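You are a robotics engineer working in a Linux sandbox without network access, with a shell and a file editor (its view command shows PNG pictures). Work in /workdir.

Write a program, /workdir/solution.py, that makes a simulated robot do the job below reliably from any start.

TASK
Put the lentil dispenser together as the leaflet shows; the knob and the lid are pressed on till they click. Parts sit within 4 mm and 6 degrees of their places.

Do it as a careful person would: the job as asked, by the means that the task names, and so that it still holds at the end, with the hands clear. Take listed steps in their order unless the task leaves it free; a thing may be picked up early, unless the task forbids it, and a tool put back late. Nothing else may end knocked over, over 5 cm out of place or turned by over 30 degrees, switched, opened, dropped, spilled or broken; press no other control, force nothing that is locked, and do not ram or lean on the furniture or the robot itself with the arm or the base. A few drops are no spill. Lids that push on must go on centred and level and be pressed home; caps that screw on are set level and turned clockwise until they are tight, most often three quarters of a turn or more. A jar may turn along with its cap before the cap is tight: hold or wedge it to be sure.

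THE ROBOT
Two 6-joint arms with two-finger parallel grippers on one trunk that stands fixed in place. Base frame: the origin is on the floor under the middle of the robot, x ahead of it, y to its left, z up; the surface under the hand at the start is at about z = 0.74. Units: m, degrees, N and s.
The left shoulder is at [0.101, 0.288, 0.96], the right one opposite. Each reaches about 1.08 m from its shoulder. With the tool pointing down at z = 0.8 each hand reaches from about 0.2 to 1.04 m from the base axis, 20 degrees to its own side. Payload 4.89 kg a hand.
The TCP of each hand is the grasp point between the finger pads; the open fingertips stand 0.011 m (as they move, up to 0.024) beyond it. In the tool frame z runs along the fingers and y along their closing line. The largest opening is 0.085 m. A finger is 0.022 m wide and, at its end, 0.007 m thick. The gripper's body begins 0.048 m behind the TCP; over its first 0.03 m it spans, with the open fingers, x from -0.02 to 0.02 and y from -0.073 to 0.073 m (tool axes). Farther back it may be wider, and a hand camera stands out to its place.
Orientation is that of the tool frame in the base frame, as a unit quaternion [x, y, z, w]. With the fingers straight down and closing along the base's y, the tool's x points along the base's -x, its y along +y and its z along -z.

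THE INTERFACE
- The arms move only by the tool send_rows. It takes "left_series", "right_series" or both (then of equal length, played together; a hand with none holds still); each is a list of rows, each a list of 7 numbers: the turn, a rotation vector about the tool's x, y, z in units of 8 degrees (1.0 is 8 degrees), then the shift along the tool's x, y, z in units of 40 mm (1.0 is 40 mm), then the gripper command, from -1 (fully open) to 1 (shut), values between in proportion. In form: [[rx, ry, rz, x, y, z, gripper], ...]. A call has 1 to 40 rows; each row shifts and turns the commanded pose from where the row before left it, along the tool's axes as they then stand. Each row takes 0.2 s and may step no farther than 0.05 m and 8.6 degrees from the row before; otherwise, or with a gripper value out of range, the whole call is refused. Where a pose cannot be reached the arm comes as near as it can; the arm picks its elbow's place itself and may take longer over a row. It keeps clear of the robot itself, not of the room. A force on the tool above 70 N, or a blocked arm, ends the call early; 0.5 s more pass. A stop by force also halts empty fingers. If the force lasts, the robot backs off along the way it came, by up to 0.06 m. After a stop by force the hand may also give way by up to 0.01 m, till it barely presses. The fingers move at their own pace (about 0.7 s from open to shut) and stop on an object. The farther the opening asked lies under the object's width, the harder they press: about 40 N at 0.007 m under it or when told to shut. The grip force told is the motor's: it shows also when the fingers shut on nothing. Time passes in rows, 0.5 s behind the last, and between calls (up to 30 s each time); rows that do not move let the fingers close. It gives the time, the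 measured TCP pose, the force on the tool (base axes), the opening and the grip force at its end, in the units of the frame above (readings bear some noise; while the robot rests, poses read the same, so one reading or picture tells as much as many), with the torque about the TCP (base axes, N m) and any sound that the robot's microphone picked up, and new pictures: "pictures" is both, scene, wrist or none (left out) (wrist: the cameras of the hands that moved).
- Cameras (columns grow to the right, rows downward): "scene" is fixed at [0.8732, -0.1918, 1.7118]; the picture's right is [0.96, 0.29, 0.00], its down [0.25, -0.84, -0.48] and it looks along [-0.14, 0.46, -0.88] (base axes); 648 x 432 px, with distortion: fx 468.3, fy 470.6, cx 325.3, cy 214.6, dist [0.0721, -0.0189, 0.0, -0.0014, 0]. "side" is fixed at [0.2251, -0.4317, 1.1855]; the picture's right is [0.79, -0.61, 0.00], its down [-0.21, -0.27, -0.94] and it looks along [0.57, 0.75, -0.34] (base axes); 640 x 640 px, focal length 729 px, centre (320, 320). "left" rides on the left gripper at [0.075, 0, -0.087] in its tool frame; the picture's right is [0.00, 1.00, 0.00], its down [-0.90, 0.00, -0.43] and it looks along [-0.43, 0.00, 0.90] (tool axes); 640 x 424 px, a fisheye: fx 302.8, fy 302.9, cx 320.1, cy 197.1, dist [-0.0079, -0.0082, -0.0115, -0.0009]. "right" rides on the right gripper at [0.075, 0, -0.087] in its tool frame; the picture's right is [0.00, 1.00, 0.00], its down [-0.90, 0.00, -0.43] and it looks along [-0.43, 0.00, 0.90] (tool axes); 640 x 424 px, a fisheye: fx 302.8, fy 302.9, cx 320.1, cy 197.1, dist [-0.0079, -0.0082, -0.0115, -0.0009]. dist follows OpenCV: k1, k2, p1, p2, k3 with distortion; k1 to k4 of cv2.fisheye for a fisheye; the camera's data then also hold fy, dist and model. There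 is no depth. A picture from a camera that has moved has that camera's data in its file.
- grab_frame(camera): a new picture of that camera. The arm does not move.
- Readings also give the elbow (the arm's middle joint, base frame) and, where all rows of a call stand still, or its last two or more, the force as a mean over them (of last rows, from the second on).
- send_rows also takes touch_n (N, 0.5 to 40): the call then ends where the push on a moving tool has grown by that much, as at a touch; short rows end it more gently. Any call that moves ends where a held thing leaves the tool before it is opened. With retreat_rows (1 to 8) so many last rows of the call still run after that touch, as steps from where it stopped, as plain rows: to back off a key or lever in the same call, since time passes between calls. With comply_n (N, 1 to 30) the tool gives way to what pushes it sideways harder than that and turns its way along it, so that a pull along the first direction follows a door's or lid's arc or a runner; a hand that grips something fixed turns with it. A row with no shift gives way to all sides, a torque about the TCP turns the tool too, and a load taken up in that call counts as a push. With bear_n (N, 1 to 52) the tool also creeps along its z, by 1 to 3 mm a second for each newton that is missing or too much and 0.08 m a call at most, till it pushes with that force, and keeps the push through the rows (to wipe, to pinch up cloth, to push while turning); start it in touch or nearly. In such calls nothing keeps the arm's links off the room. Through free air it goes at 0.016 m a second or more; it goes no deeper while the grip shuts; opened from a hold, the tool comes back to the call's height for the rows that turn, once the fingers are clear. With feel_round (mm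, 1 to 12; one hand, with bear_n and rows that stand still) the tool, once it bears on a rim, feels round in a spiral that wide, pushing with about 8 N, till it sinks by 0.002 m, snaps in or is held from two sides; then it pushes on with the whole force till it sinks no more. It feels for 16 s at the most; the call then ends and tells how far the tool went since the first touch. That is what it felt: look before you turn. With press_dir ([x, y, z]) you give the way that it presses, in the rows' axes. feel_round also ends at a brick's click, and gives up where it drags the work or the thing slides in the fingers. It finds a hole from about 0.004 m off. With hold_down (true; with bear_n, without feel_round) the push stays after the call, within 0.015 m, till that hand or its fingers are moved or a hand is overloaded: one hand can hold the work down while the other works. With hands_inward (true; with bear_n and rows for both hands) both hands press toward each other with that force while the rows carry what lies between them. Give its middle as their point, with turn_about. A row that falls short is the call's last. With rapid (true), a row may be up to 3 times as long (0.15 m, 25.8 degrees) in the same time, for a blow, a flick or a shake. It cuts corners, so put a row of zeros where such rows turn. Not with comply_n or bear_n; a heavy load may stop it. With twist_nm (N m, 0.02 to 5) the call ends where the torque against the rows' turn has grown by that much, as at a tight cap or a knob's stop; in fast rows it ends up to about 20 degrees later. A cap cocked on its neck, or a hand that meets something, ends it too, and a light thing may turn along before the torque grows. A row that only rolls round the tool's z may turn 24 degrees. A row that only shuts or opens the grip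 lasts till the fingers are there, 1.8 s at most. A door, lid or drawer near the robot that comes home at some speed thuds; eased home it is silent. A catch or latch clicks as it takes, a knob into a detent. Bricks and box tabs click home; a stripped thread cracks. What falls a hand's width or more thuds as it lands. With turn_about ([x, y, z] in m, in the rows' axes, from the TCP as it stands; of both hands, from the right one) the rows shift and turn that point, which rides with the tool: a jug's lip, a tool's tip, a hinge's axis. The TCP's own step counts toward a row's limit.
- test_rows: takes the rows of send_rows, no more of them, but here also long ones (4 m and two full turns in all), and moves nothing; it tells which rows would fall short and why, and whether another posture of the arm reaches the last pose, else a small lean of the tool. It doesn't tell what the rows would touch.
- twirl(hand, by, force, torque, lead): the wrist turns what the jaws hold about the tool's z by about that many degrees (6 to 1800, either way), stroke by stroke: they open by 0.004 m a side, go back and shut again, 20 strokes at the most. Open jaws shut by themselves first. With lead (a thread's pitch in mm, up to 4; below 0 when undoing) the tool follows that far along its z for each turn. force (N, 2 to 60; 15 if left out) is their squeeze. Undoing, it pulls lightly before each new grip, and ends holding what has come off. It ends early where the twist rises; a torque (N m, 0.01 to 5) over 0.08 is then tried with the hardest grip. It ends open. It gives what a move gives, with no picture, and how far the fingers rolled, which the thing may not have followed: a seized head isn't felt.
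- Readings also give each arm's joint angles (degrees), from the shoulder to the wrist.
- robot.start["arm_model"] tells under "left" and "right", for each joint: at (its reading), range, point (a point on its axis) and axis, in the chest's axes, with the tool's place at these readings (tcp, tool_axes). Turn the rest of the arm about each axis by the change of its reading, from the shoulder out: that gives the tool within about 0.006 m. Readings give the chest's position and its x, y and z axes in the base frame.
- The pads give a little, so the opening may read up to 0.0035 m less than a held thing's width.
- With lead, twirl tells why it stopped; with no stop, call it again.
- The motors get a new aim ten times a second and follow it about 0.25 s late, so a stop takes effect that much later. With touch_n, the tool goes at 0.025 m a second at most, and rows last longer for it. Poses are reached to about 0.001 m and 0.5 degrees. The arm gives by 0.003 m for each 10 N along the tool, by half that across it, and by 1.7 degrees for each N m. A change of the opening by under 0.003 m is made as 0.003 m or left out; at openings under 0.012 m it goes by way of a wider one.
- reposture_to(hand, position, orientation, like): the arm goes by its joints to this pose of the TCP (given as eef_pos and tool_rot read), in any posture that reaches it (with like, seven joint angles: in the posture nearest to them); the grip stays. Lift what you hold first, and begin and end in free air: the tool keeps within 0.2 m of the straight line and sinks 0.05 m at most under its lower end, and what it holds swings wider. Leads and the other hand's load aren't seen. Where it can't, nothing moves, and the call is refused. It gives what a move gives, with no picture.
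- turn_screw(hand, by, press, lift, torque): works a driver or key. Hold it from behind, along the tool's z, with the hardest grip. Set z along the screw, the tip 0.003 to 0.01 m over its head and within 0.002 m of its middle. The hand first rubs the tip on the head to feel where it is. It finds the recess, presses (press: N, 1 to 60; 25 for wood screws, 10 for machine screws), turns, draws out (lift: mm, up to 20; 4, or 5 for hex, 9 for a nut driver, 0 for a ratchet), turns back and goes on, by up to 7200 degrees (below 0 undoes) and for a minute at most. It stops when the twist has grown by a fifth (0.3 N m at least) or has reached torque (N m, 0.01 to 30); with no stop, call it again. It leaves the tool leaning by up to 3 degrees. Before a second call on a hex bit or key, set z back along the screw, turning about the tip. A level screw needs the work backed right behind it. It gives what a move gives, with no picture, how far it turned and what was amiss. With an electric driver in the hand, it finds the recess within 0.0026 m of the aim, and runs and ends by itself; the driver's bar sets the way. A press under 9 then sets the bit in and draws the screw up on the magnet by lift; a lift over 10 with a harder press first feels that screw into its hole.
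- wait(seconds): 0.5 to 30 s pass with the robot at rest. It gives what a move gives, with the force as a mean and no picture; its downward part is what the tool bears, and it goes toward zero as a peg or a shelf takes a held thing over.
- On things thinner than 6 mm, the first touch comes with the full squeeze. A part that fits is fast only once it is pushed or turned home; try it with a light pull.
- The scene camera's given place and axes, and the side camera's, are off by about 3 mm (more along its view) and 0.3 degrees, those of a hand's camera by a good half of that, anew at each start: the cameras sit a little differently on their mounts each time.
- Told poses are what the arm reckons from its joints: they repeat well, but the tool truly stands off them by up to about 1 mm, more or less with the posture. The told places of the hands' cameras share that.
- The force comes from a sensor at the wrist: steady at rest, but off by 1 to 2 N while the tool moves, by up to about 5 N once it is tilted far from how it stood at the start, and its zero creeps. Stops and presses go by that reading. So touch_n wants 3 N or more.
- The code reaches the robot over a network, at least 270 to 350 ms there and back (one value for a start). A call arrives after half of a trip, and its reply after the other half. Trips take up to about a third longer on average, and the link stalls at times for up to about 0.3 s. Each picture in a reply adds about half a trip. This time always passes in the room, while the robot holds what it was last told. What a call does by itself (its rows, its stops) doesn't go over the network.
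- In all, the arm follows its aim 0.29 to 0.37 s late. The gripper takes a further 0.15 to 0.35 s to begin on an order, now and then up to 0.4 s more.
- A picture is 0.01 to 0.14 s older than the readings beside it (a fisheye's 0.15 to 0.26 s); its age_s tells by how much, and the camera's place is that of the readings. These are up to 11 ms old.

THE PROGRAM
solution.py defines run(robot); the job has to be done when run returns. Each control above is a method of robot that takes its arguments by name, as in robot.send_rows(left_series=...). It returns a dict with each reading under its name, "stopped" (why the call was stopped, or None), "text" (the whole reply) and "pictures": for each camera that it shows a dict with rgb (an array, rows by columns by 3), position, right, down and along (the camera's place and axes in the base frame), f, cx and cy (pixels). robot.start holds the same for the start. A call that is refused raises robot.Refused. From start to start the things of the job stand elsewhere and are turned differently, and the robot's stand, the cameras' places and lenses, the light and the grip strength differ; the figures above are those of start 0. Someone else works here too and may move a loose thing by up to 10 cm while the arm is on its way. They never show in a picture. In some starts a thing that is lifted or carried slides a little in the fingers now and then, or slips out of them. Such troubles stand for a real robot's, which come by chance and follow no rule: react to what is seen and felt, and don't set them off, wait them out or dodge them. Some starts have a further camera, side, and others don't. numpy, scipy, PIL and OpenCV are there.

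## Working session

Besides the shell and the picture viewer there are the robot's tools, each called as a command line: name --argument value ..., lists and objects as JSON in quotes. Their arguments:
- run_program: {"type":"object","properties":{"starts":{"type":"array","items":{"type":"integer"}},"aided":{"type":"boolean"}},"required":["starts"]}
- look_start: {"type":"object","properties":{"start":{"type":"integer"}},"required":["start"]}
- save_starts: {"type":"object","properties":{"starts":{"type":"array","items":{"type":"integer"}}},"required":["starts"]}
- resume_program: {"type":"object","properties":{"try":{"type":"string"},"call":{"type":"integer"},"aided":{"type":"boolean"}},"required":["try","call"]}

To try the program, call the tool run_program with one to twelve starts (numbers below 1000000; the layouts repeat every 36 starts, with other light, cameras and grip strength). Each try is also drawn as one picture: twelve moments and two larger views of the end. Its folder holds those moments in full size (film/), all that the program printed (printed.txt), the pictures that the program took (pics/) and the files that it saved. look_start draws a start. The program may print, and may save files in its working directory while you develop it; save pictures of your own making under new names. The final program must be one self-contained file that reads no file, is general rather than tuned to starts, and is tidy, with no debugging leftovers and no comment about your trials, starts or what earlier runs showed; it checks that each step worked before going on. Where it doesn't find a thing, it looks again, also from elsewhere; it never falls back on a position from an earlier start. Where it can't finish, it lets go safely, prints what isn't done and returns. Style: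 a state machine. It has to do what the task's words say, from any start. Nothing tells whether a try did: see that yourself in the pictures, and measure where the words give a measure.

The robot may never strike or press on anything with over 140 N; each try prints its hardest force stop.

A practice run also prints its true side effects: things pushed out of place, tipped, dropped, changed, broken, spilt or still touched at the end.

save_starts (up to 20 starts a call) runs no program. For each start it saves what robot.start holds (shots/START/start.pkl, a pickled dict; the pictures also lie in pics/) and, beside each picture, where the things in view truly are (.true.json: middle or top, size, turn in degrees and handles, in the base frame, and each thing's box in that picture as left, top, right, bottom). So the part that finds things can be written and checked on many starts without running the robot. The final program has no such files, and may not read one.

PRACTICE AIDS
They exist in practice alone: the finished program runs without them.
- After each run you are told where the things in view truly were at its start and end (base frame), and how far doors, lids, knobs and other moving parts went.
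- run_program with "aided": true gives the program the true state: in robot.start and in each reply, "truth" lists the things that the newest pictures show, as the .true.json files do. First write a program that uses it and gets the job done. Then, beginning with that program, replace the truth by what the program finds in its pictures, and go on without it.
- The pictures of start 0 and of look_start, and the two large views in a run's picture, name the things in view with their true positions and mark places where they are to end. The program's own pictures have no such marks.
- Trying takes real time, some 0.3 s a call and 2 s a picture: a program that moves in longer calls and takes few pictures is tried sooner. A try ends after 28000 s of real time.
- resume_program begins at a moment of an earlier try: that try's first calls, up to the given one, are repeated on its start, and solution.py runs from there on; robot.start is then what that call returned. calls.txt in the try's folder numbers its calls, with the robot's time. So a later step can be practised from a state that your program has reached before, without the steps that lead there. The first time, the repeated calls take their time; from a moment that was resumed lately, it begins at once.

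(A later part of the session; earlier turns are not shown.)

```bash
cd /workdir; cat src/e_world.py
```

```text
# ------------------------------------------------------ the room and its things

SURE, LIKELY, FAINT = 0.5, 0.36, 0.27        # scores of a fit
LOOSE = spread(4, 4, 4, 5, 5, 5)


def lowest(thing):
    corners = apply(thing.pose, thing.shape.mesh.corners)
    return corners[corners[:, 2].argmin()]


def top_side(thing):
    """The direction, in the base frame, of that side of a part which comes nearest to lying up."""
    ups = (thing.pose @ thing.shape.turns)[:, :3, :3] @ unit(np.array(thing.shape.ups)).T
    return max(np.moveaxis(ups, 1, 2).reshape(-1, 3), key=lambda up: up[2])


def lies_flat(thing):
    return angle_between(top_side(thing), Z) < 1


def is_upright(thing):
    """Whether a part rests about as it usually does."""
    return bool(((thing.pose @ thing.shape.turns)[:, 2, :3] @ thing.shape.ups[0]).max() > 0.65)


def tipped(thing, tilt, level):
    """The thing turned about its middle and set down on this level."""
    thing = thing.at(pose(thing.centre) @ tilt @ pose(-thing.centre) @ thing.pose)
    return thing.at(moved(thing.pose, Z * (level - lowest(thing)[2])))


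def fit_resting(thing, views, others, doubt=3.0, tries=8):
    """Fits a part that lies flat on something or leans from its lowest point; doubt is in mm."""
    if lies_flat(thing):
        return Fit([thing], spread(doubt, doubt, 0.7, 0.05, 0.05, doubt), views, others).settle(tries)
    return Fit([thing], spread(doubt, doubt, 1, 3, 3, doubt), views, others, pose(lowest(thing))).settle(2 * tries)


def nearest_like(thing, target):
    """Of the poses in which a part looks the same, the one that is nearest to the target."""
    return min(thing.pose @ thing.shape.turns, key=lambda T: angle(T, target))


def misfit(thing, target):
    """How far a part is from a pose, in m and degrees; a round part may be turned about its axis."""
    T, centre = nearest_like(thing, target), thing.shape.mesh.centre
    round_part = thing.name in ('cup', 'wheel', 'knob')
    return (float(norm(apply(T, centre) - apply(target, centre))),
            angle_between(T[:3, 2], target[:3, 2]) if round_part else angle(T, target))


def doubles(thing):
    """The thing, and the same in the poses that it could be mistaken in."""
    twins = [thing.at(thing.pose @ T) for T in thing.shape.doubles]
    if lies_flat(thing):
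        twins = [tipped(twin, align(top_side(twin), Z), lowest(thing)[2]) for twin in twins]
    return [thing, *twins]


def bore_votes(fit):
    """The knob's ends differ only by the black bore in one: the views that bear its pose out, less the others."""
    votes = 0
    for view, (level, outward) in product(fit.views, ((0, -1), (20, 1))):
        eye = apply(inverse(fit.pose), view.camera[:3, 3])
        if outward * unit(eye - level * MM * Z)[2] > 0.6:
            rings = np.array(circles((1, level), (2.5, level), (8, level), (10, level))) * MM
            grey = view.sample(view.project(apply(fit.pose, rings))).mean(-1)
            votes += 1 if (grey[:2].mean() < 0.42 * np.median(grey[2:])) == (outward < 0) else -1
    return votes


def likeliest(fits):
    """Of the fits of a thing's doubles; the first has the benefit of the doubt."""
    knob = fits[0].things[0].name == 'knob'
    return max(fits, key=lambda fit: fit.evidence() + 5 * (fit is fits[0]) + (40 * bore_votes(fit) if knob else 0))


class World:
    def __init__(self, board):
        self.board = Thing('board', BOARD, board)
        self.leaflet = Thing('leaflet', LEAFLET, board @ shift(0.17, 0, TABLE_Z - BOARD_Z))
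        self.parts = {name: Thing(name, SHAPES[name.split()[-1]]) for name in ('foot', *SEATS)}
        self.leaflet_doubt = 0.06
        self.cloths = Blocks([], [])
        self.lean = STRAIGHT
        self.sway = np.eye(4)       # just how the head stands off upright, in the foot's frame
        self.last_seen = {}
        self.mirages = []           # finds that a closer look did not bear out

    @property
    def foot(self):
        return self.parts['foot']

    def known(self, without=()):
        return [thing for thing in self.parts.values() if thing.pose is not None and thing not in without]

    def missing(self):
        return [thing for thing in self.parts.values() if thing.pose is None and not thing.seated]

    def dispenser(self):
        return [thing for thing in self.known() if thing.seated]

    def seat(self, thing):
        return self.parts[SEATS[thing.name].carrier].pose @ SEATS[thing.name].place

    def upright(self, thing):
        """A part's pose in the dispenser when that stands straight."""
        seat = SEATS.get(thing.name)
        return self.upright(self.parts[seat.carrier]) @ seat.place if seat else thing.pose

    def swayed(self, thing, sway):
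        """A part's pose in the dispenser when the head stands off upright by this motion."""
        T = self.upright(thing)
        if thing.name in HEAD:
            return self.foot.pose @ sway @ inverse(self.foot.pose) @ T
        return T @ align(Z, apply(sway, 98 * MM * Z) - 14 * MM * Z) if thing.shape is SHAPES['post'] else T

    def arrange(self):
        """Brings the seated parts in line with the foot's pose and the sway."""
        for part in self.parts.values():
            if part.seated:
                part.pose = self.swayed(part, self.sway)

    def set_lean(self, lean):
        self.lean, self.sway = lean, leaning(*lean)
        self.arrange()

    def stands_straight(self):
        return norm(apply(self.sway, 0.23 * Z) - 0.23 * Z) < 4 * MM and angle(self.sway, np.eye(4)) < 2.5

    def measure_dispenser(self, views, doubt):
        """Fits the seated parts to the views, for each way that they may lean; tells whether they are seen.

        doubt is in mm. Once the knob weighs on the head, that and the foot are also fitted each by itself.
        """
        top_heavy = self.parts['knob'].seated
        parts = [part for part in self.dispenser() if part.name not in IDLERS]
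        base, head = parts[:3], [part for part in parts if part.name in HEAD]
        leans = [self.lean] + [lean for lean in LEANS if head and lean != self.lean]
        slop = spread(doubt, doubt, doubt / 2, 0.1, 0.1, doubt / 2)
        fits = [Fit([part.at(self.swayed(part, leaning(*lean))) for part in parts], slop, views, self.covers(parts))
                for lean in leans]
        scores = [fit.settle(int(4 * doubt)).score() for fit in fits]
        best = int(np.argmax([scores[0] + (0.05 if top_heavy else 0.1), *scores[1:]]))
        if scores[best] < FAINT:
            return False
        self.foot.pose = fits[best].pose
        self.set_lean(leans[best])
        if top_heavy:
            hinge = self.foot.pose @ self.sway @ shift(z=98 * MM)
            slop = spread(1, 1.5, 0.5, 0.2 if self.lean == SLUMPED else 1.5, 0.3, 0.7)
            bridge = Fit(head, slop, views, self.covers(head), hinge).settle(12).pose
            slop = spread(0.3, 1.5, 0.3, 0.05, 0.05, 0.3)
            self.foot.pose = Fit(base, slop, views, self.covers(base), self.foot.pose).settle(8).pose
            self.sway = inverse(self.foot.pose) @ bridge @ inverse(SEATS['bridge'].place)
            self.arrange()
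        return True

    def seen_seated(self, thing, views):
        """Whether the views show a part in its seat; if not, it gets the pose near there that they show, or is lost."""
        seat, others = self.seat(thing), self.covers([thing])
        fit = Fit([thing.at(seat)], spread(1.5, 1.5, 1, 1, 1, 2), views, others).settle(8)
        if fit.score() < SURE:
            loose = Fit([thing.at(seat)], LOOSE, views, others).settle(24)
            fit = loose if loose.score() > max(SURE, fit.score() + 0.15) else fit
        off, turned = misfit(thing.at(fit.pose), seat)
        thing.seated = fit.score() > FAINT and (thing.name == 'lid' or off < 3.2 * MM and turned < 5)
        thing.pose = seat if thing.seated else fit.pose
        if not thing.seated and fit.score() < LIKELY:
            self.lose(thing)
        return thing.seated

    def look_over(self, views):
        """Checks the seated parts from the top down; a part of the head that is in place vouches for all under it."""
        for part in reversed(self.dispenser()[1:]):
            if part.name not in IDLERS and self.seen_seated(part, views) and part.name in HEAD:
                break
        for part in self.dispenser()[1:]:
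            if not self.parts[SEATS[part.name].carrier].seated:
                self.lose(part)

    def lose(self, thing):
        """Notes that a part is not where it was thought to be; what sits on the foot goes with it."""
        self.last_seen[thing.name] = thing.at(thing.pose)
        for part in self.dispenser() if thing is self.foot else ():
            part.pose = None
        thing.pose, thing.seated = None, False

    def covers(self, without=()):
        return [self.board, *self.known(without)]

    def furniture(self):
        """The table and the board come first among its blocks."""
        table = block(600, 1500, -756, -16, x=120).at(self.board.pose)
        walls = (block(100, 2400, -756, 1000, x=400) + block(2000, 100, -756, 1000, y=690)).at(self.board.pose)
        leaflet = self.leaflet.blocks.grown((0, self.leaflet_doubt, 0, 0))
        return table + self.board.blocks + walls + leaflet + self.cloths

    def obstacles(self, without=()):
        return sum((thing.blocks for thing in self.known(without)), self.furniture())

    def overhang(self, points):
        """How far each point lies beyond the board's edges, along x and along y."""
        return np.abs(apply(inverse(self.board.pose), points)[..., :2]) - BOARD_SIZE / 2

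    def measure_furniture(self, scene, views):
        self.board.pose = Fit([self.board], spread(8, 8, 0.1, 0.01, 0.01, 0.5), views).settle(16).pose
        sheet = self.board.pose @ shift(0.175, 0, TABLE_Z - BOARD_Z)
        y, z = np.meshgrid(np.arange(-0.34, 0.34, 2 * MM), np.arange(0.03, 0.28, 2 * MM))
        pixels = scene.project(apply(sheet @ SHEET_LEAN, np.stack([0 * y, y, z], -1)))
        grey = np.log(scene.sample(pixels).mean(2) + scene.floor)
        paper = np.percentile(grey, 75, axis=0)
        printed = np.minimum((cv2.dilate(grey, np.ones((9, 9))) - grey > 0.3).mean(0), 0.15)
        sides = np.r_[-np.ones(6), np.ones(6), np.zeros(198), np.ones(6), -np.ones(6)]
        evidence = np.convolve(paper, sides, 'valid') + 0.2 * np.convolve(printed, np.ones(len(sides)), 'valid')
        middle = y[0, evidence.argmax() + len(sides) // 2]
        rough = Fit([self.leaflet.at(sheet @ shift(y=middle))], spread(5, 5, 2, 0.2, 1, 1), [scene]).settle(16)
        fine = Fit([self.leaflet.at(rough.pose)], spread(7, 14, 1, 0.1, 0.5, 0.5), views).settle(60)
        best = max(rough, fine, key=Fit.score)
        if best.score() > LIKELY:
            self.leaflet.pose, self.leaflet_doubt = best.pose, 5 * MM

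    def mark_cloth(self, chart):
        """Takes a large red-checked patch beside the board for a heap of cloth."""
        red = np.uint8(chart.level(6)[BINS + TONES.index('red')] > 0.03)
        patches = cv2.findContours(cv2.morphologyEx(red, cv2.MORPH_CLOSE, np.ones((15, 15))),
                                   cv2.RETR_EXTERNAL, cv2.CHAIN_APPROX_NONE)[0]
        for patch in patches:
            (x, y), (width, depth), yaw = cv2.minAreaRect(np.float32(patch[:, 0, ::-1]))
            place = shift(*(chart.corner + chart.CELL * np.array([x, y])), TABLE_Z) @ turn(Z, yaw)
            width, depth = width * chart.CELL / MM, depth * chart.CELL / MM
            if min(width, depth) > 60 and self.overhang(place[:3, 3])[1] > 0:
                self.cloths += block(width, depth, 0, 50, min(width, depth) / 3).at(place)

    def guesses(self, thing, chart, usual):
        """Poses in which the chart may show a part: upright on the board if usual, else any way and anywhere."""
        shape, middle, half = thing.shape, self.board.pose[:2, 3], BOARD_SIZE / 2
        rests = [shape.resting(up) for up in shape.ups]
        if usual:
            found = chart.search(shape, rests[0], BOARD_Z, (middle - half - 0.02, middle + half + 0.02))
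            return [T for _, T in found] + [self.board.pose @ T for T in HOLDERS if shape is SHAPES['post']]
        found = []
        for rest, level in product(rests, (TABLE_Z, TABLE_Z + 8 * MM, BOARD_Z, BOARD_Z + 14 * MM)):
            found += chart.search(shape, rest, level, (middle - half - 0.2, middle + half + 0.2), count=2)
        for out, lean in product((X, -X, Y, -Y), (20, 35)):
            edge, strip = middle + out[:2] * (half + 0.01), np.where(out[:2], 0.03, half + 0.03)
            tilt = turn(np.cross(Z, out), lean)
            found += chart.search(shape, rests[0], TABLE_Z, (edge - strip, edge + strip), tilt, 2)
        found.sort(key=lambda guess: -guess[0])
        return [T for _, T in found if self.vacant(thing.at(T))][:10]

    def vacant(self, thing):
        """Whether no part that has been found, nor the leaflet, stands in a thing's place."""
        solids = sum((other.blocks for other in self.known()), self.leaflet.blocks)
        if thing.shape is SHAPES['post'] and (solids + self.board.blocks).room(thing.centre[None]) < 1.5 * MM:
            return False        # any straight edge looks like a post that is half sunk into it
        return (solids.room(apply(thing.pose, thing.shape.points)) > -4.5 * MM
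                and solids.room(thing.blocks.frames[:, :3, 3]) > -2 * MM)

    def find(self, chart):
        """Looks for the missing parts, and takes the surest finds first."""
        finds = []
        for usual, needed in ((True, SURE), (False, LIKELY)):
            for thing in self.missing():
                for guess in map(thing.at, self.guesses(thing, chart, usual)):
                    views = best_views(chart.views, guess.centre)
                    fit = likeliest([Fit([twin], LOOSE, views, self.covers()).settle() for twin in doubles(guess)])
                    finds.append((fit.score(), thing.at(fit.pose), views))
            for score, found, views in sorted(finds, key=lambda find: -find[0] - self.odds(find[1])):
                thing = self.parts[found.name]
                if score + min(0.0, self.odds(found)) > needed and thing.pose is None and self.vacant(found):
                    found.pose = self.rest(found, views).pose
                    if self.vacant(found):
                        thing.pose = found.pose
                        thing.doubtful = score < SURE or self.odds(thing) <= 0 or not lies_flat(thing)

    def odds(self, found):
        """What a find's score gains as the part stands the usual way, and loses as it has been refuted there."""
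        refuted = any(old.name == found.name and norm(old.centre - found.centre) < 0.02 for old in self.mirages)
        return 0.18 * (is_upright(found) - refuted)

    def confirm(self, thing, views):
        """Keeps a doubtful find only if close views bear it out."""
        others = self.covers([thing])
        fit = likeliest([Fit([twin], LOOSE, views, others).settle(12) for twin in doubles(thing)])
        fit, thing.doubtful = self.rest(thing.at(fit.pose), views), False
        if fit.score() < LIKELY and views:
            self.refute(thing)
        elif views:
            thing.pose = fit.pose

    def refute(self, thing):
        self.mirages.append(thing.at(thing.pose))
        self.lose(thing)

    def rest(self, thing, views):
        """The fit of a part in the way of resting that suits both the views and what lies under it."""
        level, others = align(top_side(thing), Z), self.covers([self.parts[thing.name]])
        flat = tipped(thing, level, BOARD_Z)
        points = apply(flat.pose, thing.shape.points)
        base = points[points[:, 2] < points[:, 2].min() + 3 * MM]
        beyond = self.overhang(base)
        borne = np.float32(base[beyond.max(1) < MM, :2] / MM)
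        ways = []
        if len(borne) and cv2.pointPolygonTest(cv2.convexHull(borne), tuple(flat.centre[:2] / MM), True) > -3:
            ways.append(flat)
        if beyond.max(1).min() > -4 * MM:
            ways.append(tipped(thing, level, TABLE_Z))
        for axis in np.flatnonzero((beyond.max(0) > 0) & (beyond.min(0) < 0)):
            out = np.eye(3)[axis] * np.sign(flat.centre - self.board.pose[:3, 3])
            ways += [tipped(flat, turn(np.cross(Z, out), lean), TABLE_Z) for lean in (8, 18, 27, 36)]
        free = Fit([thing], LOOSE, views, others).settle(4)
        best = max((fit_resting(way, views, others) for way in ways), default=free,
                   key=lambda fit: fit.score() + 0.05 * lies_flat(fit.things[0]))
        seen = thing.at(free.pose)
        raised = lowest(seen)[2] > BOARD_Z + 7 * MM or angle_between(top_side(seen), Z) > 10
        return free if raised and free.score() > best.score() + 0.08 else best
```

```bash
cd /workdir; cat src/g_job.py
```

```text
# ------------------------------------------------------------ the state machine

SURVEY = (('right', -0.29, -30), ('right', -0.29, 20), ('right', -0.29, 75), ('left', -0.12, -75), ('left', -0.05, -10),
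          ('left', 0.03, 70), ('left', 0.3, 70), ('left', 0.3, 0), ('left', 0.28, -70))    # hand, y on the board, yaw
NUDGES = ((0, 0), (0, 0), (1, 0), (-1, 0), (0, 1), (0, -1), (1.5, 1.5), (-1.5, -1.5), (1.5, -1.5), (-1.5, 1.5))
SEARCHES, SETBACKS = 4, 8       # for each part, before the job is given up
GIVE, GIVE_ACROSS = 0.45 * MM, 0.15 * MM        # how far an arm gives for each newton


class GiveUp(Exception):
    pass


class Job:
    """Each state is a method that does one step, checks it, and returns the next state."""

    def __init__(self, robot):
        self.robot = robot
        self.left, self.right = Arm(robot, 'left'), Arm(robot, 'right')
        self.world = self.planner = self.move = None
        self.in_hand = None         # the held part's pose in the tool frame
        self.as_grasped = None      # the same when the fingers had just closed
        self.weight = 0.0
        self.stand = None           # foot's pose and sway as the left arm knows them, while it holds the housing
        self.anchor = None          # that hand's pose when it took hold
        self.inspected = True       # whether the dispenser need not be looked over
        self.misses = 0             # of the seat, with the present grasp
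        self.searches, self.setbacks = Counter(), Counter()

    def run(self):
        state = self.locate_board
        while state:
            try:
                state = state()
            except Exception as trouble:        # whatever it is, the hands have to end empty and clear
                state = self.after(trouble, state)

    def after(self, trouble, state):
        print(f'{state.__name__}: {trouble}')
        name = self.move.name if self.move else 'search'
        self.setbacks[name] += 1
        if isinstance(trouble, Blocked) and state in (self.approach, self.grasp, self.carry, self.aim, self.insert):
            self.arm.mishaps.append((self.move.pick if self.in_hand is None else self.move.put).tool)
        if state in (self.carry, self.aim, self.insert, self.press_knob) and self.world.foot.seated:
            self.inspected = False
        if state in (self.push_wheel, self.finish):
            return self.stand_up if state == self.push_wheel else self.report
        if isinstance(trouble, GiveUp) or self.setbacks[name] > SETBACKS:
            return self.finish
        return self.recover

    @property
    def arm(self):
        return self.move.arm

    @property
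    def part(self):
        return self.world.parts[self.move.name]

    @property
    def seat(self):
        """The seat that the present move goes to, if it goes to one."""
        return SEATS.get(self.move.name) if self.move.final else None

    def other(self, arm):
        return self.right if arm is self.left else self.left

    # ---- moving and looking

    def obstacles(self, arm):
        """What an arm has to keep clear of, the other hand included."""
        other = self.other(arm)
        held = [self.part] if self.in_hand is not None else []
        return self.world.obstacles(held) + hand_blocks(other.tool, other.gap)

    def travel(self, arm, goal):
        obstacles = self.obstacles(arm)
        if self.in_hand is not None and arm is self.arm:
            load, step = apply(self.in_hand, self.part.shape.points), 0.03
            legs = (route(arm, arm.aim, goal, arm.gap, obstacles, load, SLIDE)
                    or route(arm, arm.aim, goal, arm.gap, obstacles, load))
        else:
            legs, step = route(arm, arm.aim, goal, max(arm.gap, arm.opening), obstacles), 0.04
        if legs is None:
            raise Blocked(f'the {arm.side} hand has no clear way')
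        arm.follow([T for start, end, laps in legs for T in glide(start, end, step, laps)] + [goal])
        if distance(arm.tool, goal) > 0.04:
            raise Blocked(f'the {arm.side} hand did not get where it was sent')
        if distance(arm.tool, goal) > 4 * MM:
            arm.reach(goal)

    def park(self, arm):
        if distance(arm.tool, arm.rest) > 0.02:
            self.travel(arm, arm.rest)

    def look(self, arm):
        view, other = arm.look(), self.other(arm)
        view.hands.append((gripper_at(other.gap).mesh, other.tool))
        return view

    def tour(self, stops):
        """Pictures of each (arm, target, reach, yaw) that can be got at."""
        views = []
        for arm, target, reach, yaw in stops:
            self.park(self.other(arm))
            goal = viewpoint(arm, target, reach, yaw, self.obstacles(arm))
            if goal is not None:
                arm.opening = OPEN
                self.travel(arm, goal)
                views.append(self.look(arm))
        return views

    def survey_stops(self, x=0.02, stretch=1.0, more_yaw=0):
        return [(getattr(self, side), apply(self.world.board.pose, (x, stretch * y, 0)), 0.31, yaw + more_yaw)
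                for side, y, yaw in SURVEY]

    def stops_round(self, target, reach, yaws):
        arm = self.left if self.world.board.pose[1, 3] - target[1] < 0.2 else self.right
        return [(arm, target, reach, heading(target - arm.base) + yaw) for yaw in yaws]

    def end_views(self):
        """Pictures of the dispenser from both its ends, where a lean shows plainly."""
        foot = self.world.foot.pose
        return self.tour([(self.left, apply(foot, 0.1 * Z), 0.25, heading(foot[:3, 0]) + more) for more in (0, 180)])

    def measure_dispenser(self, *views):
        if not (views and self.world.measure_dispenser(views, 2 if views[0].arm is self.left else 4)):
            self.inspected = False
            raise Trouble('the dispenser is not seen as it stood')

    def measure_in_hand(self, view):
        """Fits the held part as it was grasped, and as it would lie had it slid or drooped in the fingers."""
        part, tool = self.part, view.tool
        pads, held = tool @ shift(z=tip_reach(self.arm.gap) - 8 * MM), tool @ self.as_grasped
        closing = tool[:3, 1]
        downs = [unit(closing * closing[2] - Z)] + [tool[:3, 2]] * (angle_between(tool[:3, 2], -Z) > 20)
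        lever = np.cross(part.at(held).centre - pads[:3, 3], -Z) @ closing
        droops = np.sign(lever) * np.array((5, 10, 18) if abs(lever) > 10 * MM else ())
        shifted = [tool @ self.in_hand, *(moved(held, down * mm * MM) for down, mm in product(downs, (4, 8, 13))),
                   *(pads @ turn(Y, droop) @ inverse(pads) @ held for droop in droops)]
        tilt, odds = (0.2, 0.15) if part.name == 'knob' else (1.5, 0.06)    # seen end on, the knob tells little
        tight, wide = spread(1, 0.3, 1.5, 0.5, tilt, 1), spread(3, 0.3, 8, 0.5, 5 * tilt, 1.5)
        trials = [(held, tight, 6, 0), *((T, tight, 6, odds) for T in shifted), (held, wide, 60, odds + 0.11),
                  (moved(held, downs[0] * 10 * MM), spread(4, 0.3, 10, 0.5, 15, 1.5), 60, odds + 0.2)]
        fits = [(Fit([part.at(T)], slop, [view], frame=pads).settle(tries), odds) for T, slop, tries, odds in trials]
        fit = max(fits, key=lambda trial: trial[0].score() - trial[1])[0]
        if fit.score() > LIKELY:
            self.in_hand = inverse(tool) @ fit.pose
        part.pose = tool @ self.in_hand

    def goal_tool(self):
        """The tool's pose with the held part at its goal."""
        move = self.move
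        goal = self.world.seat(self.part) if self.seat else move.goal
        return goal @ move.put.turn @ inverse(move.pick.turn) @ inverse(self.in_hand)

    def way_in(self):
        """The direction in which the held part goes to its goal, and how far it has to go from where it waits."""
        seat = self.seat
        if not seat:
            return -Z, 0.025
        return self.world.parts[seat.carrier].pose[:3, :3] @ seat.way, seat.travel * MM + HOVER

    # ---- states: finding the parts

    def locate_board(self):
        arms = {'left': self.left, 'right': self.right}
        views = [View(picture, arms.get(camera)) for camera, picture in self.robot.start['pictures'].items()]
        for yaw in (0, -40, 40, None):
            board, contrast = find_board(views)
            if contrast > 0.05:
                self.world = World(board)
                self.planner = Planner(self.world, self.left, self.right)
                return self.survey
            for arm in arms.values() if yaw is not None else ():
                arm.follow(glide(arm.aim, tool_pose(arm.rest[:3, 3] + 0.12 * Z, yaw, 15)))
                views.append(arm.look())
        raise GiveUp('the board with the parts is not found')

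    def survey(self):
        views = self.tour(self.survey_stops())
        for arm in (self.left, self.right):
            aim_camera(arm, [view for view in views if view.arm is arm][:3])
        scene = View(self.robot.start['pictures']['scene'])
        self.world.measure_furniture(scene, [view for view in views if view.arm is self.left])
        chart = Chart(views, self.world.board.pose)
        self.world.mark_cloth(chart)
        self.world.find(chart)
        return self.choose

    def search(self):
        """Looks for a missing part, first round where it was last seen, then all over from ever other sides."""
        world = self.world
        part = min(world.missing(), key=lambda part: self.searches[part.name])
        self.searches[part.name] += 1
        count = self.searches[part.name]
        if count == 1 and part.name in world.last_seen:
            stops = self.stops_round(np.r_[world.last_seen[part.name].centre[:2], BOARD_Z], 0.3, (-70, 0, 70))
        else:
            stops = self.survey_stops(*((0.08, 1.3, 30) if count % 2 else (-0.03, 1.1, -25)))
        world.find(Chart(self.tour(stops), world.board.pose))
        if world.foot.pose is not None and world.parts['tray'].seated and not world.foot.seated:
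            world.foot.pose, world.foot.seated = nearest_like(world.foot, world.last_seen['foot'].pose), True
            world.arrange()
        return self.choose

    def confirm(self):
        """Looks closely, from two sides, at a part whose find is in doubt."""
        part = next(part for part in self.world.known() if part.doubtful)
        self.world.confirm(part, self.tour(self.stops_round(part.centre, 0.21, (-45, 45))))
        return self.choose

    def inspect(self):
        """Looks whether the dispenser still stands as it was built."""
        world = self.world
        views = self.end_views()
        self.inspected = True
        if world.measure_dispenser(views, 6):
            world.look_over(views)
        else:
            world.lose(world.foot)
        return self.choose

    def choose(self):
        world = self.world
        due = next((part for part in world.parts.values() if not part.seated), None)
        if not self.inspected:
            return self.inspect
        if due is None:
            return self.finish if world.stands_straight() else self.hold_handle
        if any(part.doubtful for part in world.known()):
            return self.confirm
        if any(self.searches[part.name] < SEARCHES for part in world.missing()):
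            return self.search
        if due.pose is None:
            raise GiveUp(f'the {due.name} is not found')
        self.move, self.misses = self.planner.next_move(due), 0
        if self.move is None:
            for part in world.known():
                if part is due or not (part.seated or is_upright(part)):
                    world.refute(part)
            raise Trouble(f'no way is seen to bring the {due.name} to its place')
        return self.approach if self.move.grasp else self.view_foot

    def view_foot(self):
        self.tour([(self.left, self.part.centre, 0.22, 0)])
        return self.check

    # ---- states: taking a part

    def pick_tool(self):
        return self.part.pose @ self.move.pick.turn @ self.move.grasp.tool

    def close_in(self, arm, tool, part):
        arm.reach(tool @ shift(z=-0.045))
        if arm.feel(tool[:3, 2] * 0.045, touch_n=6) and distance(arm.tool, tool) > 3 * MM:
            raise Blocked(f'the hand met something on its way to the {part.name}')

    def clasp(self, arm, width, part):
        arm.set_gap(0)
        if not -4.5 * MM < arm.gap - width < 2.5 * MM:
            raise Blocked(f'the fingers did not close squarely on the {part.name}')

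    def approach(self):
        """Goes to where the hand looks at the part, and measures it anew."""
        arm, part = self.arm, self.part
        self.park(self.other(arm))
        arm.opening = self.move.pick.opening
        self.travel(arm, self.pick_tool() @ shift(z=-BACK_OFF))
        views, others = [self.look(arm)], self.world.covers([part])
        fit = likeliest([fit_resting(twin, views, others, 3.5, 48) for twin in doubles(part)])
        if fit.score() < LIKELY:
            self.world.lose(part)
            raise Trouble(f'the {part.name} is no longer where it was')
        self.searches[part.name] = 0
        off, turned = misfit(part, fit.pose)
        part.pose = fit.pose
        if off > 8 * MM or turned > 10:
            raise Trouble(f'the {part.name} lies otherwise than it seemed')
        return self.grasp

    def grasp(self):
        arm, part, grasp = self.arm, self.part, self.move.grasp
        self.close_in(arm, self.pick_tool(), part)
        view = self.look(arm)
        fit = fit_resting(part, [view], self.world.covers([part]), 1.0, 4)
        if fit.score() < FAINT:
            self.world.lose(part)
            raise Trouble(f'the {part.name} is not between the fingers')
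        part.pose = fit.pose
        unloaded = arm.steady_force()
        try:
            self.clasp(arm, grasp.width, part)
        except Blocked:
            self.world.refute(part)
            raise
        grip = inverse(arm.tool) @ self.pick_tool()
        square = pose(grip[:3, 3] * (1, 0, 1)) @ align(grip[:3, 1], Y) @ pose(rotation=grip[:3, :3])
        self.in_hand = self.as_grasped = square @ inverse(self.move.pick.turn @ grasp.tool)
        arm.follow(glide(arm.aim, moved(arm.aim, 0.03 * Z), 0.015), free=False)
        self.weight = max(0.0, float((unloaded - arm.steady_force())[2]))
        return self.hold_housing if self.seat is SEATS['knob'] else self.carry

    def hold_housing(self):
        """The left hand takes hold of the housing, to bear the push on the knob."""
        self.take_hold(BY_HOUSING)
        self.stand, self.anchor = (self.world.foot.pose, self.world.sway), self.left.tool
        return self.carry

    def take_hold(self, steadying):
        left, part = self.left, self.world.parts[steadying.name]
        left.opening = steadying.opening
        self.travel(left, steadying.tool(left, part.pose) @ shift(z=-BACK_OFF))
        self.measure_dispenser(self.look(left))
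        self.close_in(left, steadying.tool(left, part.pose), part)
        self.clasp(left, steadying.width, part)

    # ---- states: putting it in

    def carry(self):
        way, length = self.way_in()
        self.travel(self.arm, moved(self.goal_tool(), -way * length))
        return self.aim

    def aim(self):
        """Measures the part in the hand and its seat in one picture, until the hand stands before the seat."""
        arm = self.arm
        for _ in range(4):
            view = self.look(arm)
            if abs(arm.gap - self.move.grasp.width) > 6 * MM:
                raise Trouble('the fingers have closed further')
            self.measure_in_hand(view)
            if self.seat:
                self.measure_dispenser(view)
            way, length = self.way_in()
            waiting = moved(self.goal_tool(), -way * length)
            if distance(arm.tool, waiting) < 2.5 * MM and angle(arm.tool, waiting) < 2:
                return self.insert
            lowest_tool = self.goal_tool() if self.move.final else waiting
            if clearance(arm, lowest_tool, arm.gap, self.obstacles(arm)) < -MM or arm.posture(lowest_tool).slack[0] < 0:
                break
            arm.reach(waiting)
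        raise Trouble(f'the {self.move.name} cannot be put in as it lies in the hand')

    def across(self, way):
        """The two directions at right angles to a way in, as columns."""
        return (align(-Z, way) @ turn(Z, heading(self.world.foot.pose[:3, 0]) if way[2] < -0.9 else 0))[:3, :2]

    def insert(self):
        """Brings the part on until it bears; the lid is then straightened with the head and pressed home."""
        arm, move, seat = self.arm, self.move, self.seat
        way, length = self.way_in()
        goal = moved(self.goal_tool(), self.across(way) @ NUDGES[self.misses] * 1.5 * MM if seat else 0)
        arm.reach(moved(goal, -way * length))
        zero, arm.clicked = arm.steady_force(), False
        arm.feel(way * (length + (4 if seat else 20) * MM), touch_n=4)
        lid, short = seat is SEATS['lid'], (goal - arm.tool)[:3, 3] @ way
        if not lid or short > seat.leeway * MM:
            short = self.press(goal, way, zero, firmly=False)
        if lid and short < seat.leeway * MM:
            motion = self.sway_to(STRAIGHT, sink=1.5 * MM)
            goal, way = motion @ goal, motion[:3, :3] @ way
            short = self.press(goal, way, zero, firmly=True)
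        low, high = (-6, seat.leeway if self.misses or self.stand else 3) if seat else (-30, 6 if move.final else 18)
        if arm.clicked or not lid and low < short / MM < high:
            return self.release
        print(f'the {move.name} stopped {short / MM:.1f} mm short')
        self.misses += 1
        arm.follow(glide(arm.aim, moved(goal, -way * length), 0.01))
        if self.stand:
            self.left.reach(self.anchor)
        if self.misses >= (len(NUDGES) if seat else 2) or seat and short / MM > seat.travel + 3.5:
            raise Blocked(f'the {move.name} does not go in')
        return self.aim

    def press(self, goal, way, zero, firmly):
        """Pushes on in small steps, giving way sideways, and lets up again; tells how far short of the goal it got.

        A part that catches on the rim is rocked to each side. While the left hand holds the housing, it pushes back.
        """
        arm, seat, holder = self.arm, self.seat, self.stand and self.left
        strokes = [np.multiply(nudge, (3.5 if holder else 2.5) * MM) for nudge in NUDGES[2:6] if seat]
        for _ in range(50):
            load = zero - arm.force
            push = load @ way - (0 if holder else self.weight)
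            drift = (holder.tool - self.anchor)[:3, 3] @ way if holder else 0.0
            short = (goal[:3, 3] - arm.tool[:3, 3]) @ way + drift
            if firmly and short < seat.leeway * MM:
                enough = 60
            else:
                enough = 3 if not seat or short < 1.5 * MM else 14 if short < (seat.travel - 2) * MM else 7
                if strokes and push > 7 and short > 3 * MM:
                    aside = moved(arm.aim, self.across(way) @ strokes.pop(0))
                    arm.follow([aside, aside, arm.aim, arm.aim], free=False)
                    continue
            if push > enough or arm.clicked or short < -8 * MM:
                break
            step = np.clip(min(enough - push + 3, 6) * GIVE, MM, 3 * MM)
            yielding = np.clip(-(load - way * (load @ way)) * 0.7 * GIVE_ACROSS, -MM, MM)
            ways = {arm: [moved(arm.aim, way * (step / 2 if holder else step) + yielding)] * 2}
            if holder:
                ways[holder] = [moved(holder.aim, -way * (0.6 * drift + step / 2 * (push > 3)))] * 2
            send(ways, free=False)
        if arm.clicked:
            arm.follow([moved(arm.aim, way * 1.5 * MM)], free=False)
        eased = {arm: arm.tool, holder: self.anchor} if holder else {arm: arm.tool}
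        send({hand: between(hand.aim, T, (0.3, 0.7, 1)) for hand, T in eased.items()}, free=False)
        return short

    def sway_to(self, lean, sink=0.0):
        """Leads the dispenser's head, which the left hand holds, into this lean; gives the motion that this takes."""
        world, left = self.world, self.left
        motion = world.foot.pose @ leaning(*lean) @ inverse(world.foot.pose @ world.sway)
        left.follow([*line(left.aim, moved(motion @ left.aim, -sink * Z), 3 * MM, 1.5)], free=False)
        world.set_lean(lean)
        return motion

    def release(self):
        arm, part = self.arm, self.part
        part.pose, self.in_hand, part.seated = arm.tool @ self.in_hand, None, arm.clicked
        if part.seated and part.name == 'lid':
            return self.push_wheel
        self.let_go(arm, self.move.put.opening)
        return self.press_knob if self.stand else self.check_seat if self.seat else self.check

    def touch_knob(self, touch_n):
        """Puts the right hand's shut fingertips on the knob; gives a push's goal, its way and the force's zero."""
        right, housing = self.right, self.world.parts['housing'].pose
        goal, way = housing @ TIPS_ON_KNOB, housing[:3, 1]
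        right.set_gap(0)
        self.travel(right, moved(goal, -way * 0.022))
        zero = right.steady_force()
        right.feel(way * 0.03, touch_n)
        return goal, way, zero

    def leave_knob(self):
        right = self.right
        right.follow(glide(right.aim, moved(right.aim, -0.025 * self.world.foot.pose[:3, 1]), 0.01))
        self.park(right)

    def press_knob(self):
        """Presses the knob, which sits loose on the axle, home with the fingertips: between the pads it would slide."""
        right, knob = self.right, self.part
        if not knob.seated:
            short = self.press(*self.touch_knob(4), firmly=True)
            knob.seated = right.clicked or abs(short) < 2 * MM
        self.leave_knob()
        if not knob.seated:
            self.world.lose(knob)
            raise Trouble('the knob did not click')
        self.free_housing()
        return self.check_seat

    def let_go(self, arm, opening):
        arm.set_gap(opening)
        arm.follow([*glide(arm.aim, arm.aim @ shift(z=-BACK_OFF), 0.02), arm.aim @ shift(z=-BACK_OFF)])

    def free_housing(self):
        """Lets go of the housing; with the knob on, the head would fall forward, so it is first lowered that way."""
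        world = self.world
        world.foot.pose, world.sway, self.stand = *self.stand, None
        world.arrange()
        self.left.feel(-3 * MM * Z, touch_n=5)
        if world.parts['knob'].seated:
            self.sway_to(np.multiply(SLUMPED, 0.9))
            world.set_lean(SLUMPED)
        self.let_go(self.left, OPEN)

    def check(self):
        """Looks at a part that was put down, or at the foot where it is to stay."""
        world, move, part = self.world, self.move, self.part
        view = self.look(self.arm)
        part.pose = part.pose if move.grasp is None else nearest_like(part.at(move.goal), part.pose)
        fit = fit_resting(part, [view], world.covers([part]), 3.5, 48)
        part.pose = fit.pose
        if fit.score() < LIKELY:
            world.lose(part)
            raise Trouble(f'the {part.name} is not seen where it should be')
        if part is world.foot:
            part.pose, part.seated = self.planner.facing(part.pose), move.final
        return self.choose

    def check_seat(self):
        """Looks whether a part is in its place, if need be from other sides."""
        world, part = self.world, self.part
        for look in (lambda: [self.look(self.left)], self.end_views):
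            views = look()
            self.measure_dispenser(*views)
            if part.seated or world.seen_seated(part, views):
                print(f'the {part.name} is in its place')
                return self.choose
        raise Trouble(f'the {part.name} is not seen in its place')

    # ---- states: standing it straight

    def hold_handle(self):
        """Takes the dispenser by the lid again when it has not stayed straight."""
        self.setbacks['lean'] += 1
        if self.setbacks['lean'] > SETBACKS:
            raise GiveUp('the dispenser does not stay straight')
        self.take_hold(BY_HANDLE)
        self.sway_to(STRAIGHT, sink=MM)
        return self.push_wheel

    def push_wheel(self):
        """Leans the head back and pushes wheel and knob to their rear stop, so that they weigh less to the front."""
        self.measure_dispenser(self.look(self.left))
        self.sway_to((3.5, 5), sink=MM)
        self.touch_knob(5)
        return self.stand_up

    def stand_up(self):
        """The head falls forward at a jolt, so a finger lowers it gently from the backward lean."""
        left = self.left
        self.leave_knob()
        self.sway_to((2, 2))
        for more in (4, 9):
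            left.set_gap(BY_HANDLE.width + more * MM)
        left.follow(line(left.aim, moved(left.aim, -8 * MM * self.world.foot.pose[:3, 1]), 0.3 * MM), free=False)
        self.world.set_lean(STRAIGHT)
        self.inspected = False
        self.let_go(left, BY_HANDLE.opening)
        return self.choose

    # ---- states: when something went wrong, and the end

    def recover(self):
        """Empties the hands and brings them into free air."""
        for arm in (self.left, self.right):
            arm.steady_force()
        if self.in_hand is not None and abs(self.arm.gap - self.move.grasp.width) > 6 * MM:
            self.part.pose, self.in_hand = self.arm.tool @ self.in_hand, None
            self.world.lose(self.part)
        if self.stand is not None:
            self.free_housing()
        if self.in_hand is not None:
            return self.set_aside
        for arm in (self.left, self.right) if self.world else ():
            if arm.opening == 0 or clearance(arm, arm.tool, arm.gap, self.obstacles(arm)) < 0.02:
                self.let_go(arm, max(arm.opening, arm.gap + 0.01 * (arm.opening == 0)))
        return self.choose if self.world and self.world.known() else self.survey if self.world else self.locate_board

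    def set_aside(self):
        """Finds a free spot for the part as it lies in the hand, so that it can be taken anew."""
        arm, part, move = self.arm, self.part, self.move
        self.park(self.other(arm))
        obstacles = self.obstacles(arm)
        for lift, up in product((0, 12 * MM), part.shape.ups):
            for spot, like in product(self.planner.free_spots(part, up, obstacles), part.shape.turns):
                tool = moved(spot.pose @ like @ inverse(self.in_hand), lift * Z)
                slack = arm.posture([tool, tool @ shift(z=-BACK_OFF)]).slack.min()
                if (angle_between(tool[:3, 2], -Z) < 62 and slack > 0.01
                        and clearance(arm, tool, move.pick.opening, obstacles) > 1.5 * MM):
                    put = Hold(0.0, like @ move.pick.turn, tool, move.pick.opening)
                    self.move, self.misses = Move(arm, part.name, move.grasp, move.pick, put, spot.pose, 0.0), 0
                    return self.carry
        raise GiveUp(f'there is no room to put the {part.name} down')

    def finish(self):
        """Lets go of whatever is still held, on what lies beneath, and takes the hands away."""
        if self.stand is not None:
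            self.free_housing()
        if self.in_hand is not None:
            arm = self.arm
            arm.feel(Z * (TABLE_Z - arm.tool[2, 3]), touch_n=4 + self.weight)
            self.part.pose, self.in_hand = arm.tool @ self.in_hand, None
            self.let_go(arm, self.move.pick.opening)
        for arm in (self.left, self.right) if self.world else ():
            self.park(arm)
        return self.report

    def report(self):
        left_out = [name for name in SEATS if not (self.world and self.world.parts[name].seated)]
        if left_out:
            print(f'Not done: the {", the ".join(left_out)}.')
        elif not (self.inspected and self.world.foot.seated and self.world.stands_straight()):
            print('Not done: all parts are on, but the dispenser is not seen standing straight.')
        else:
            print('The dispenser is put together.')


def run(robot):
    Job(robot).run()
```

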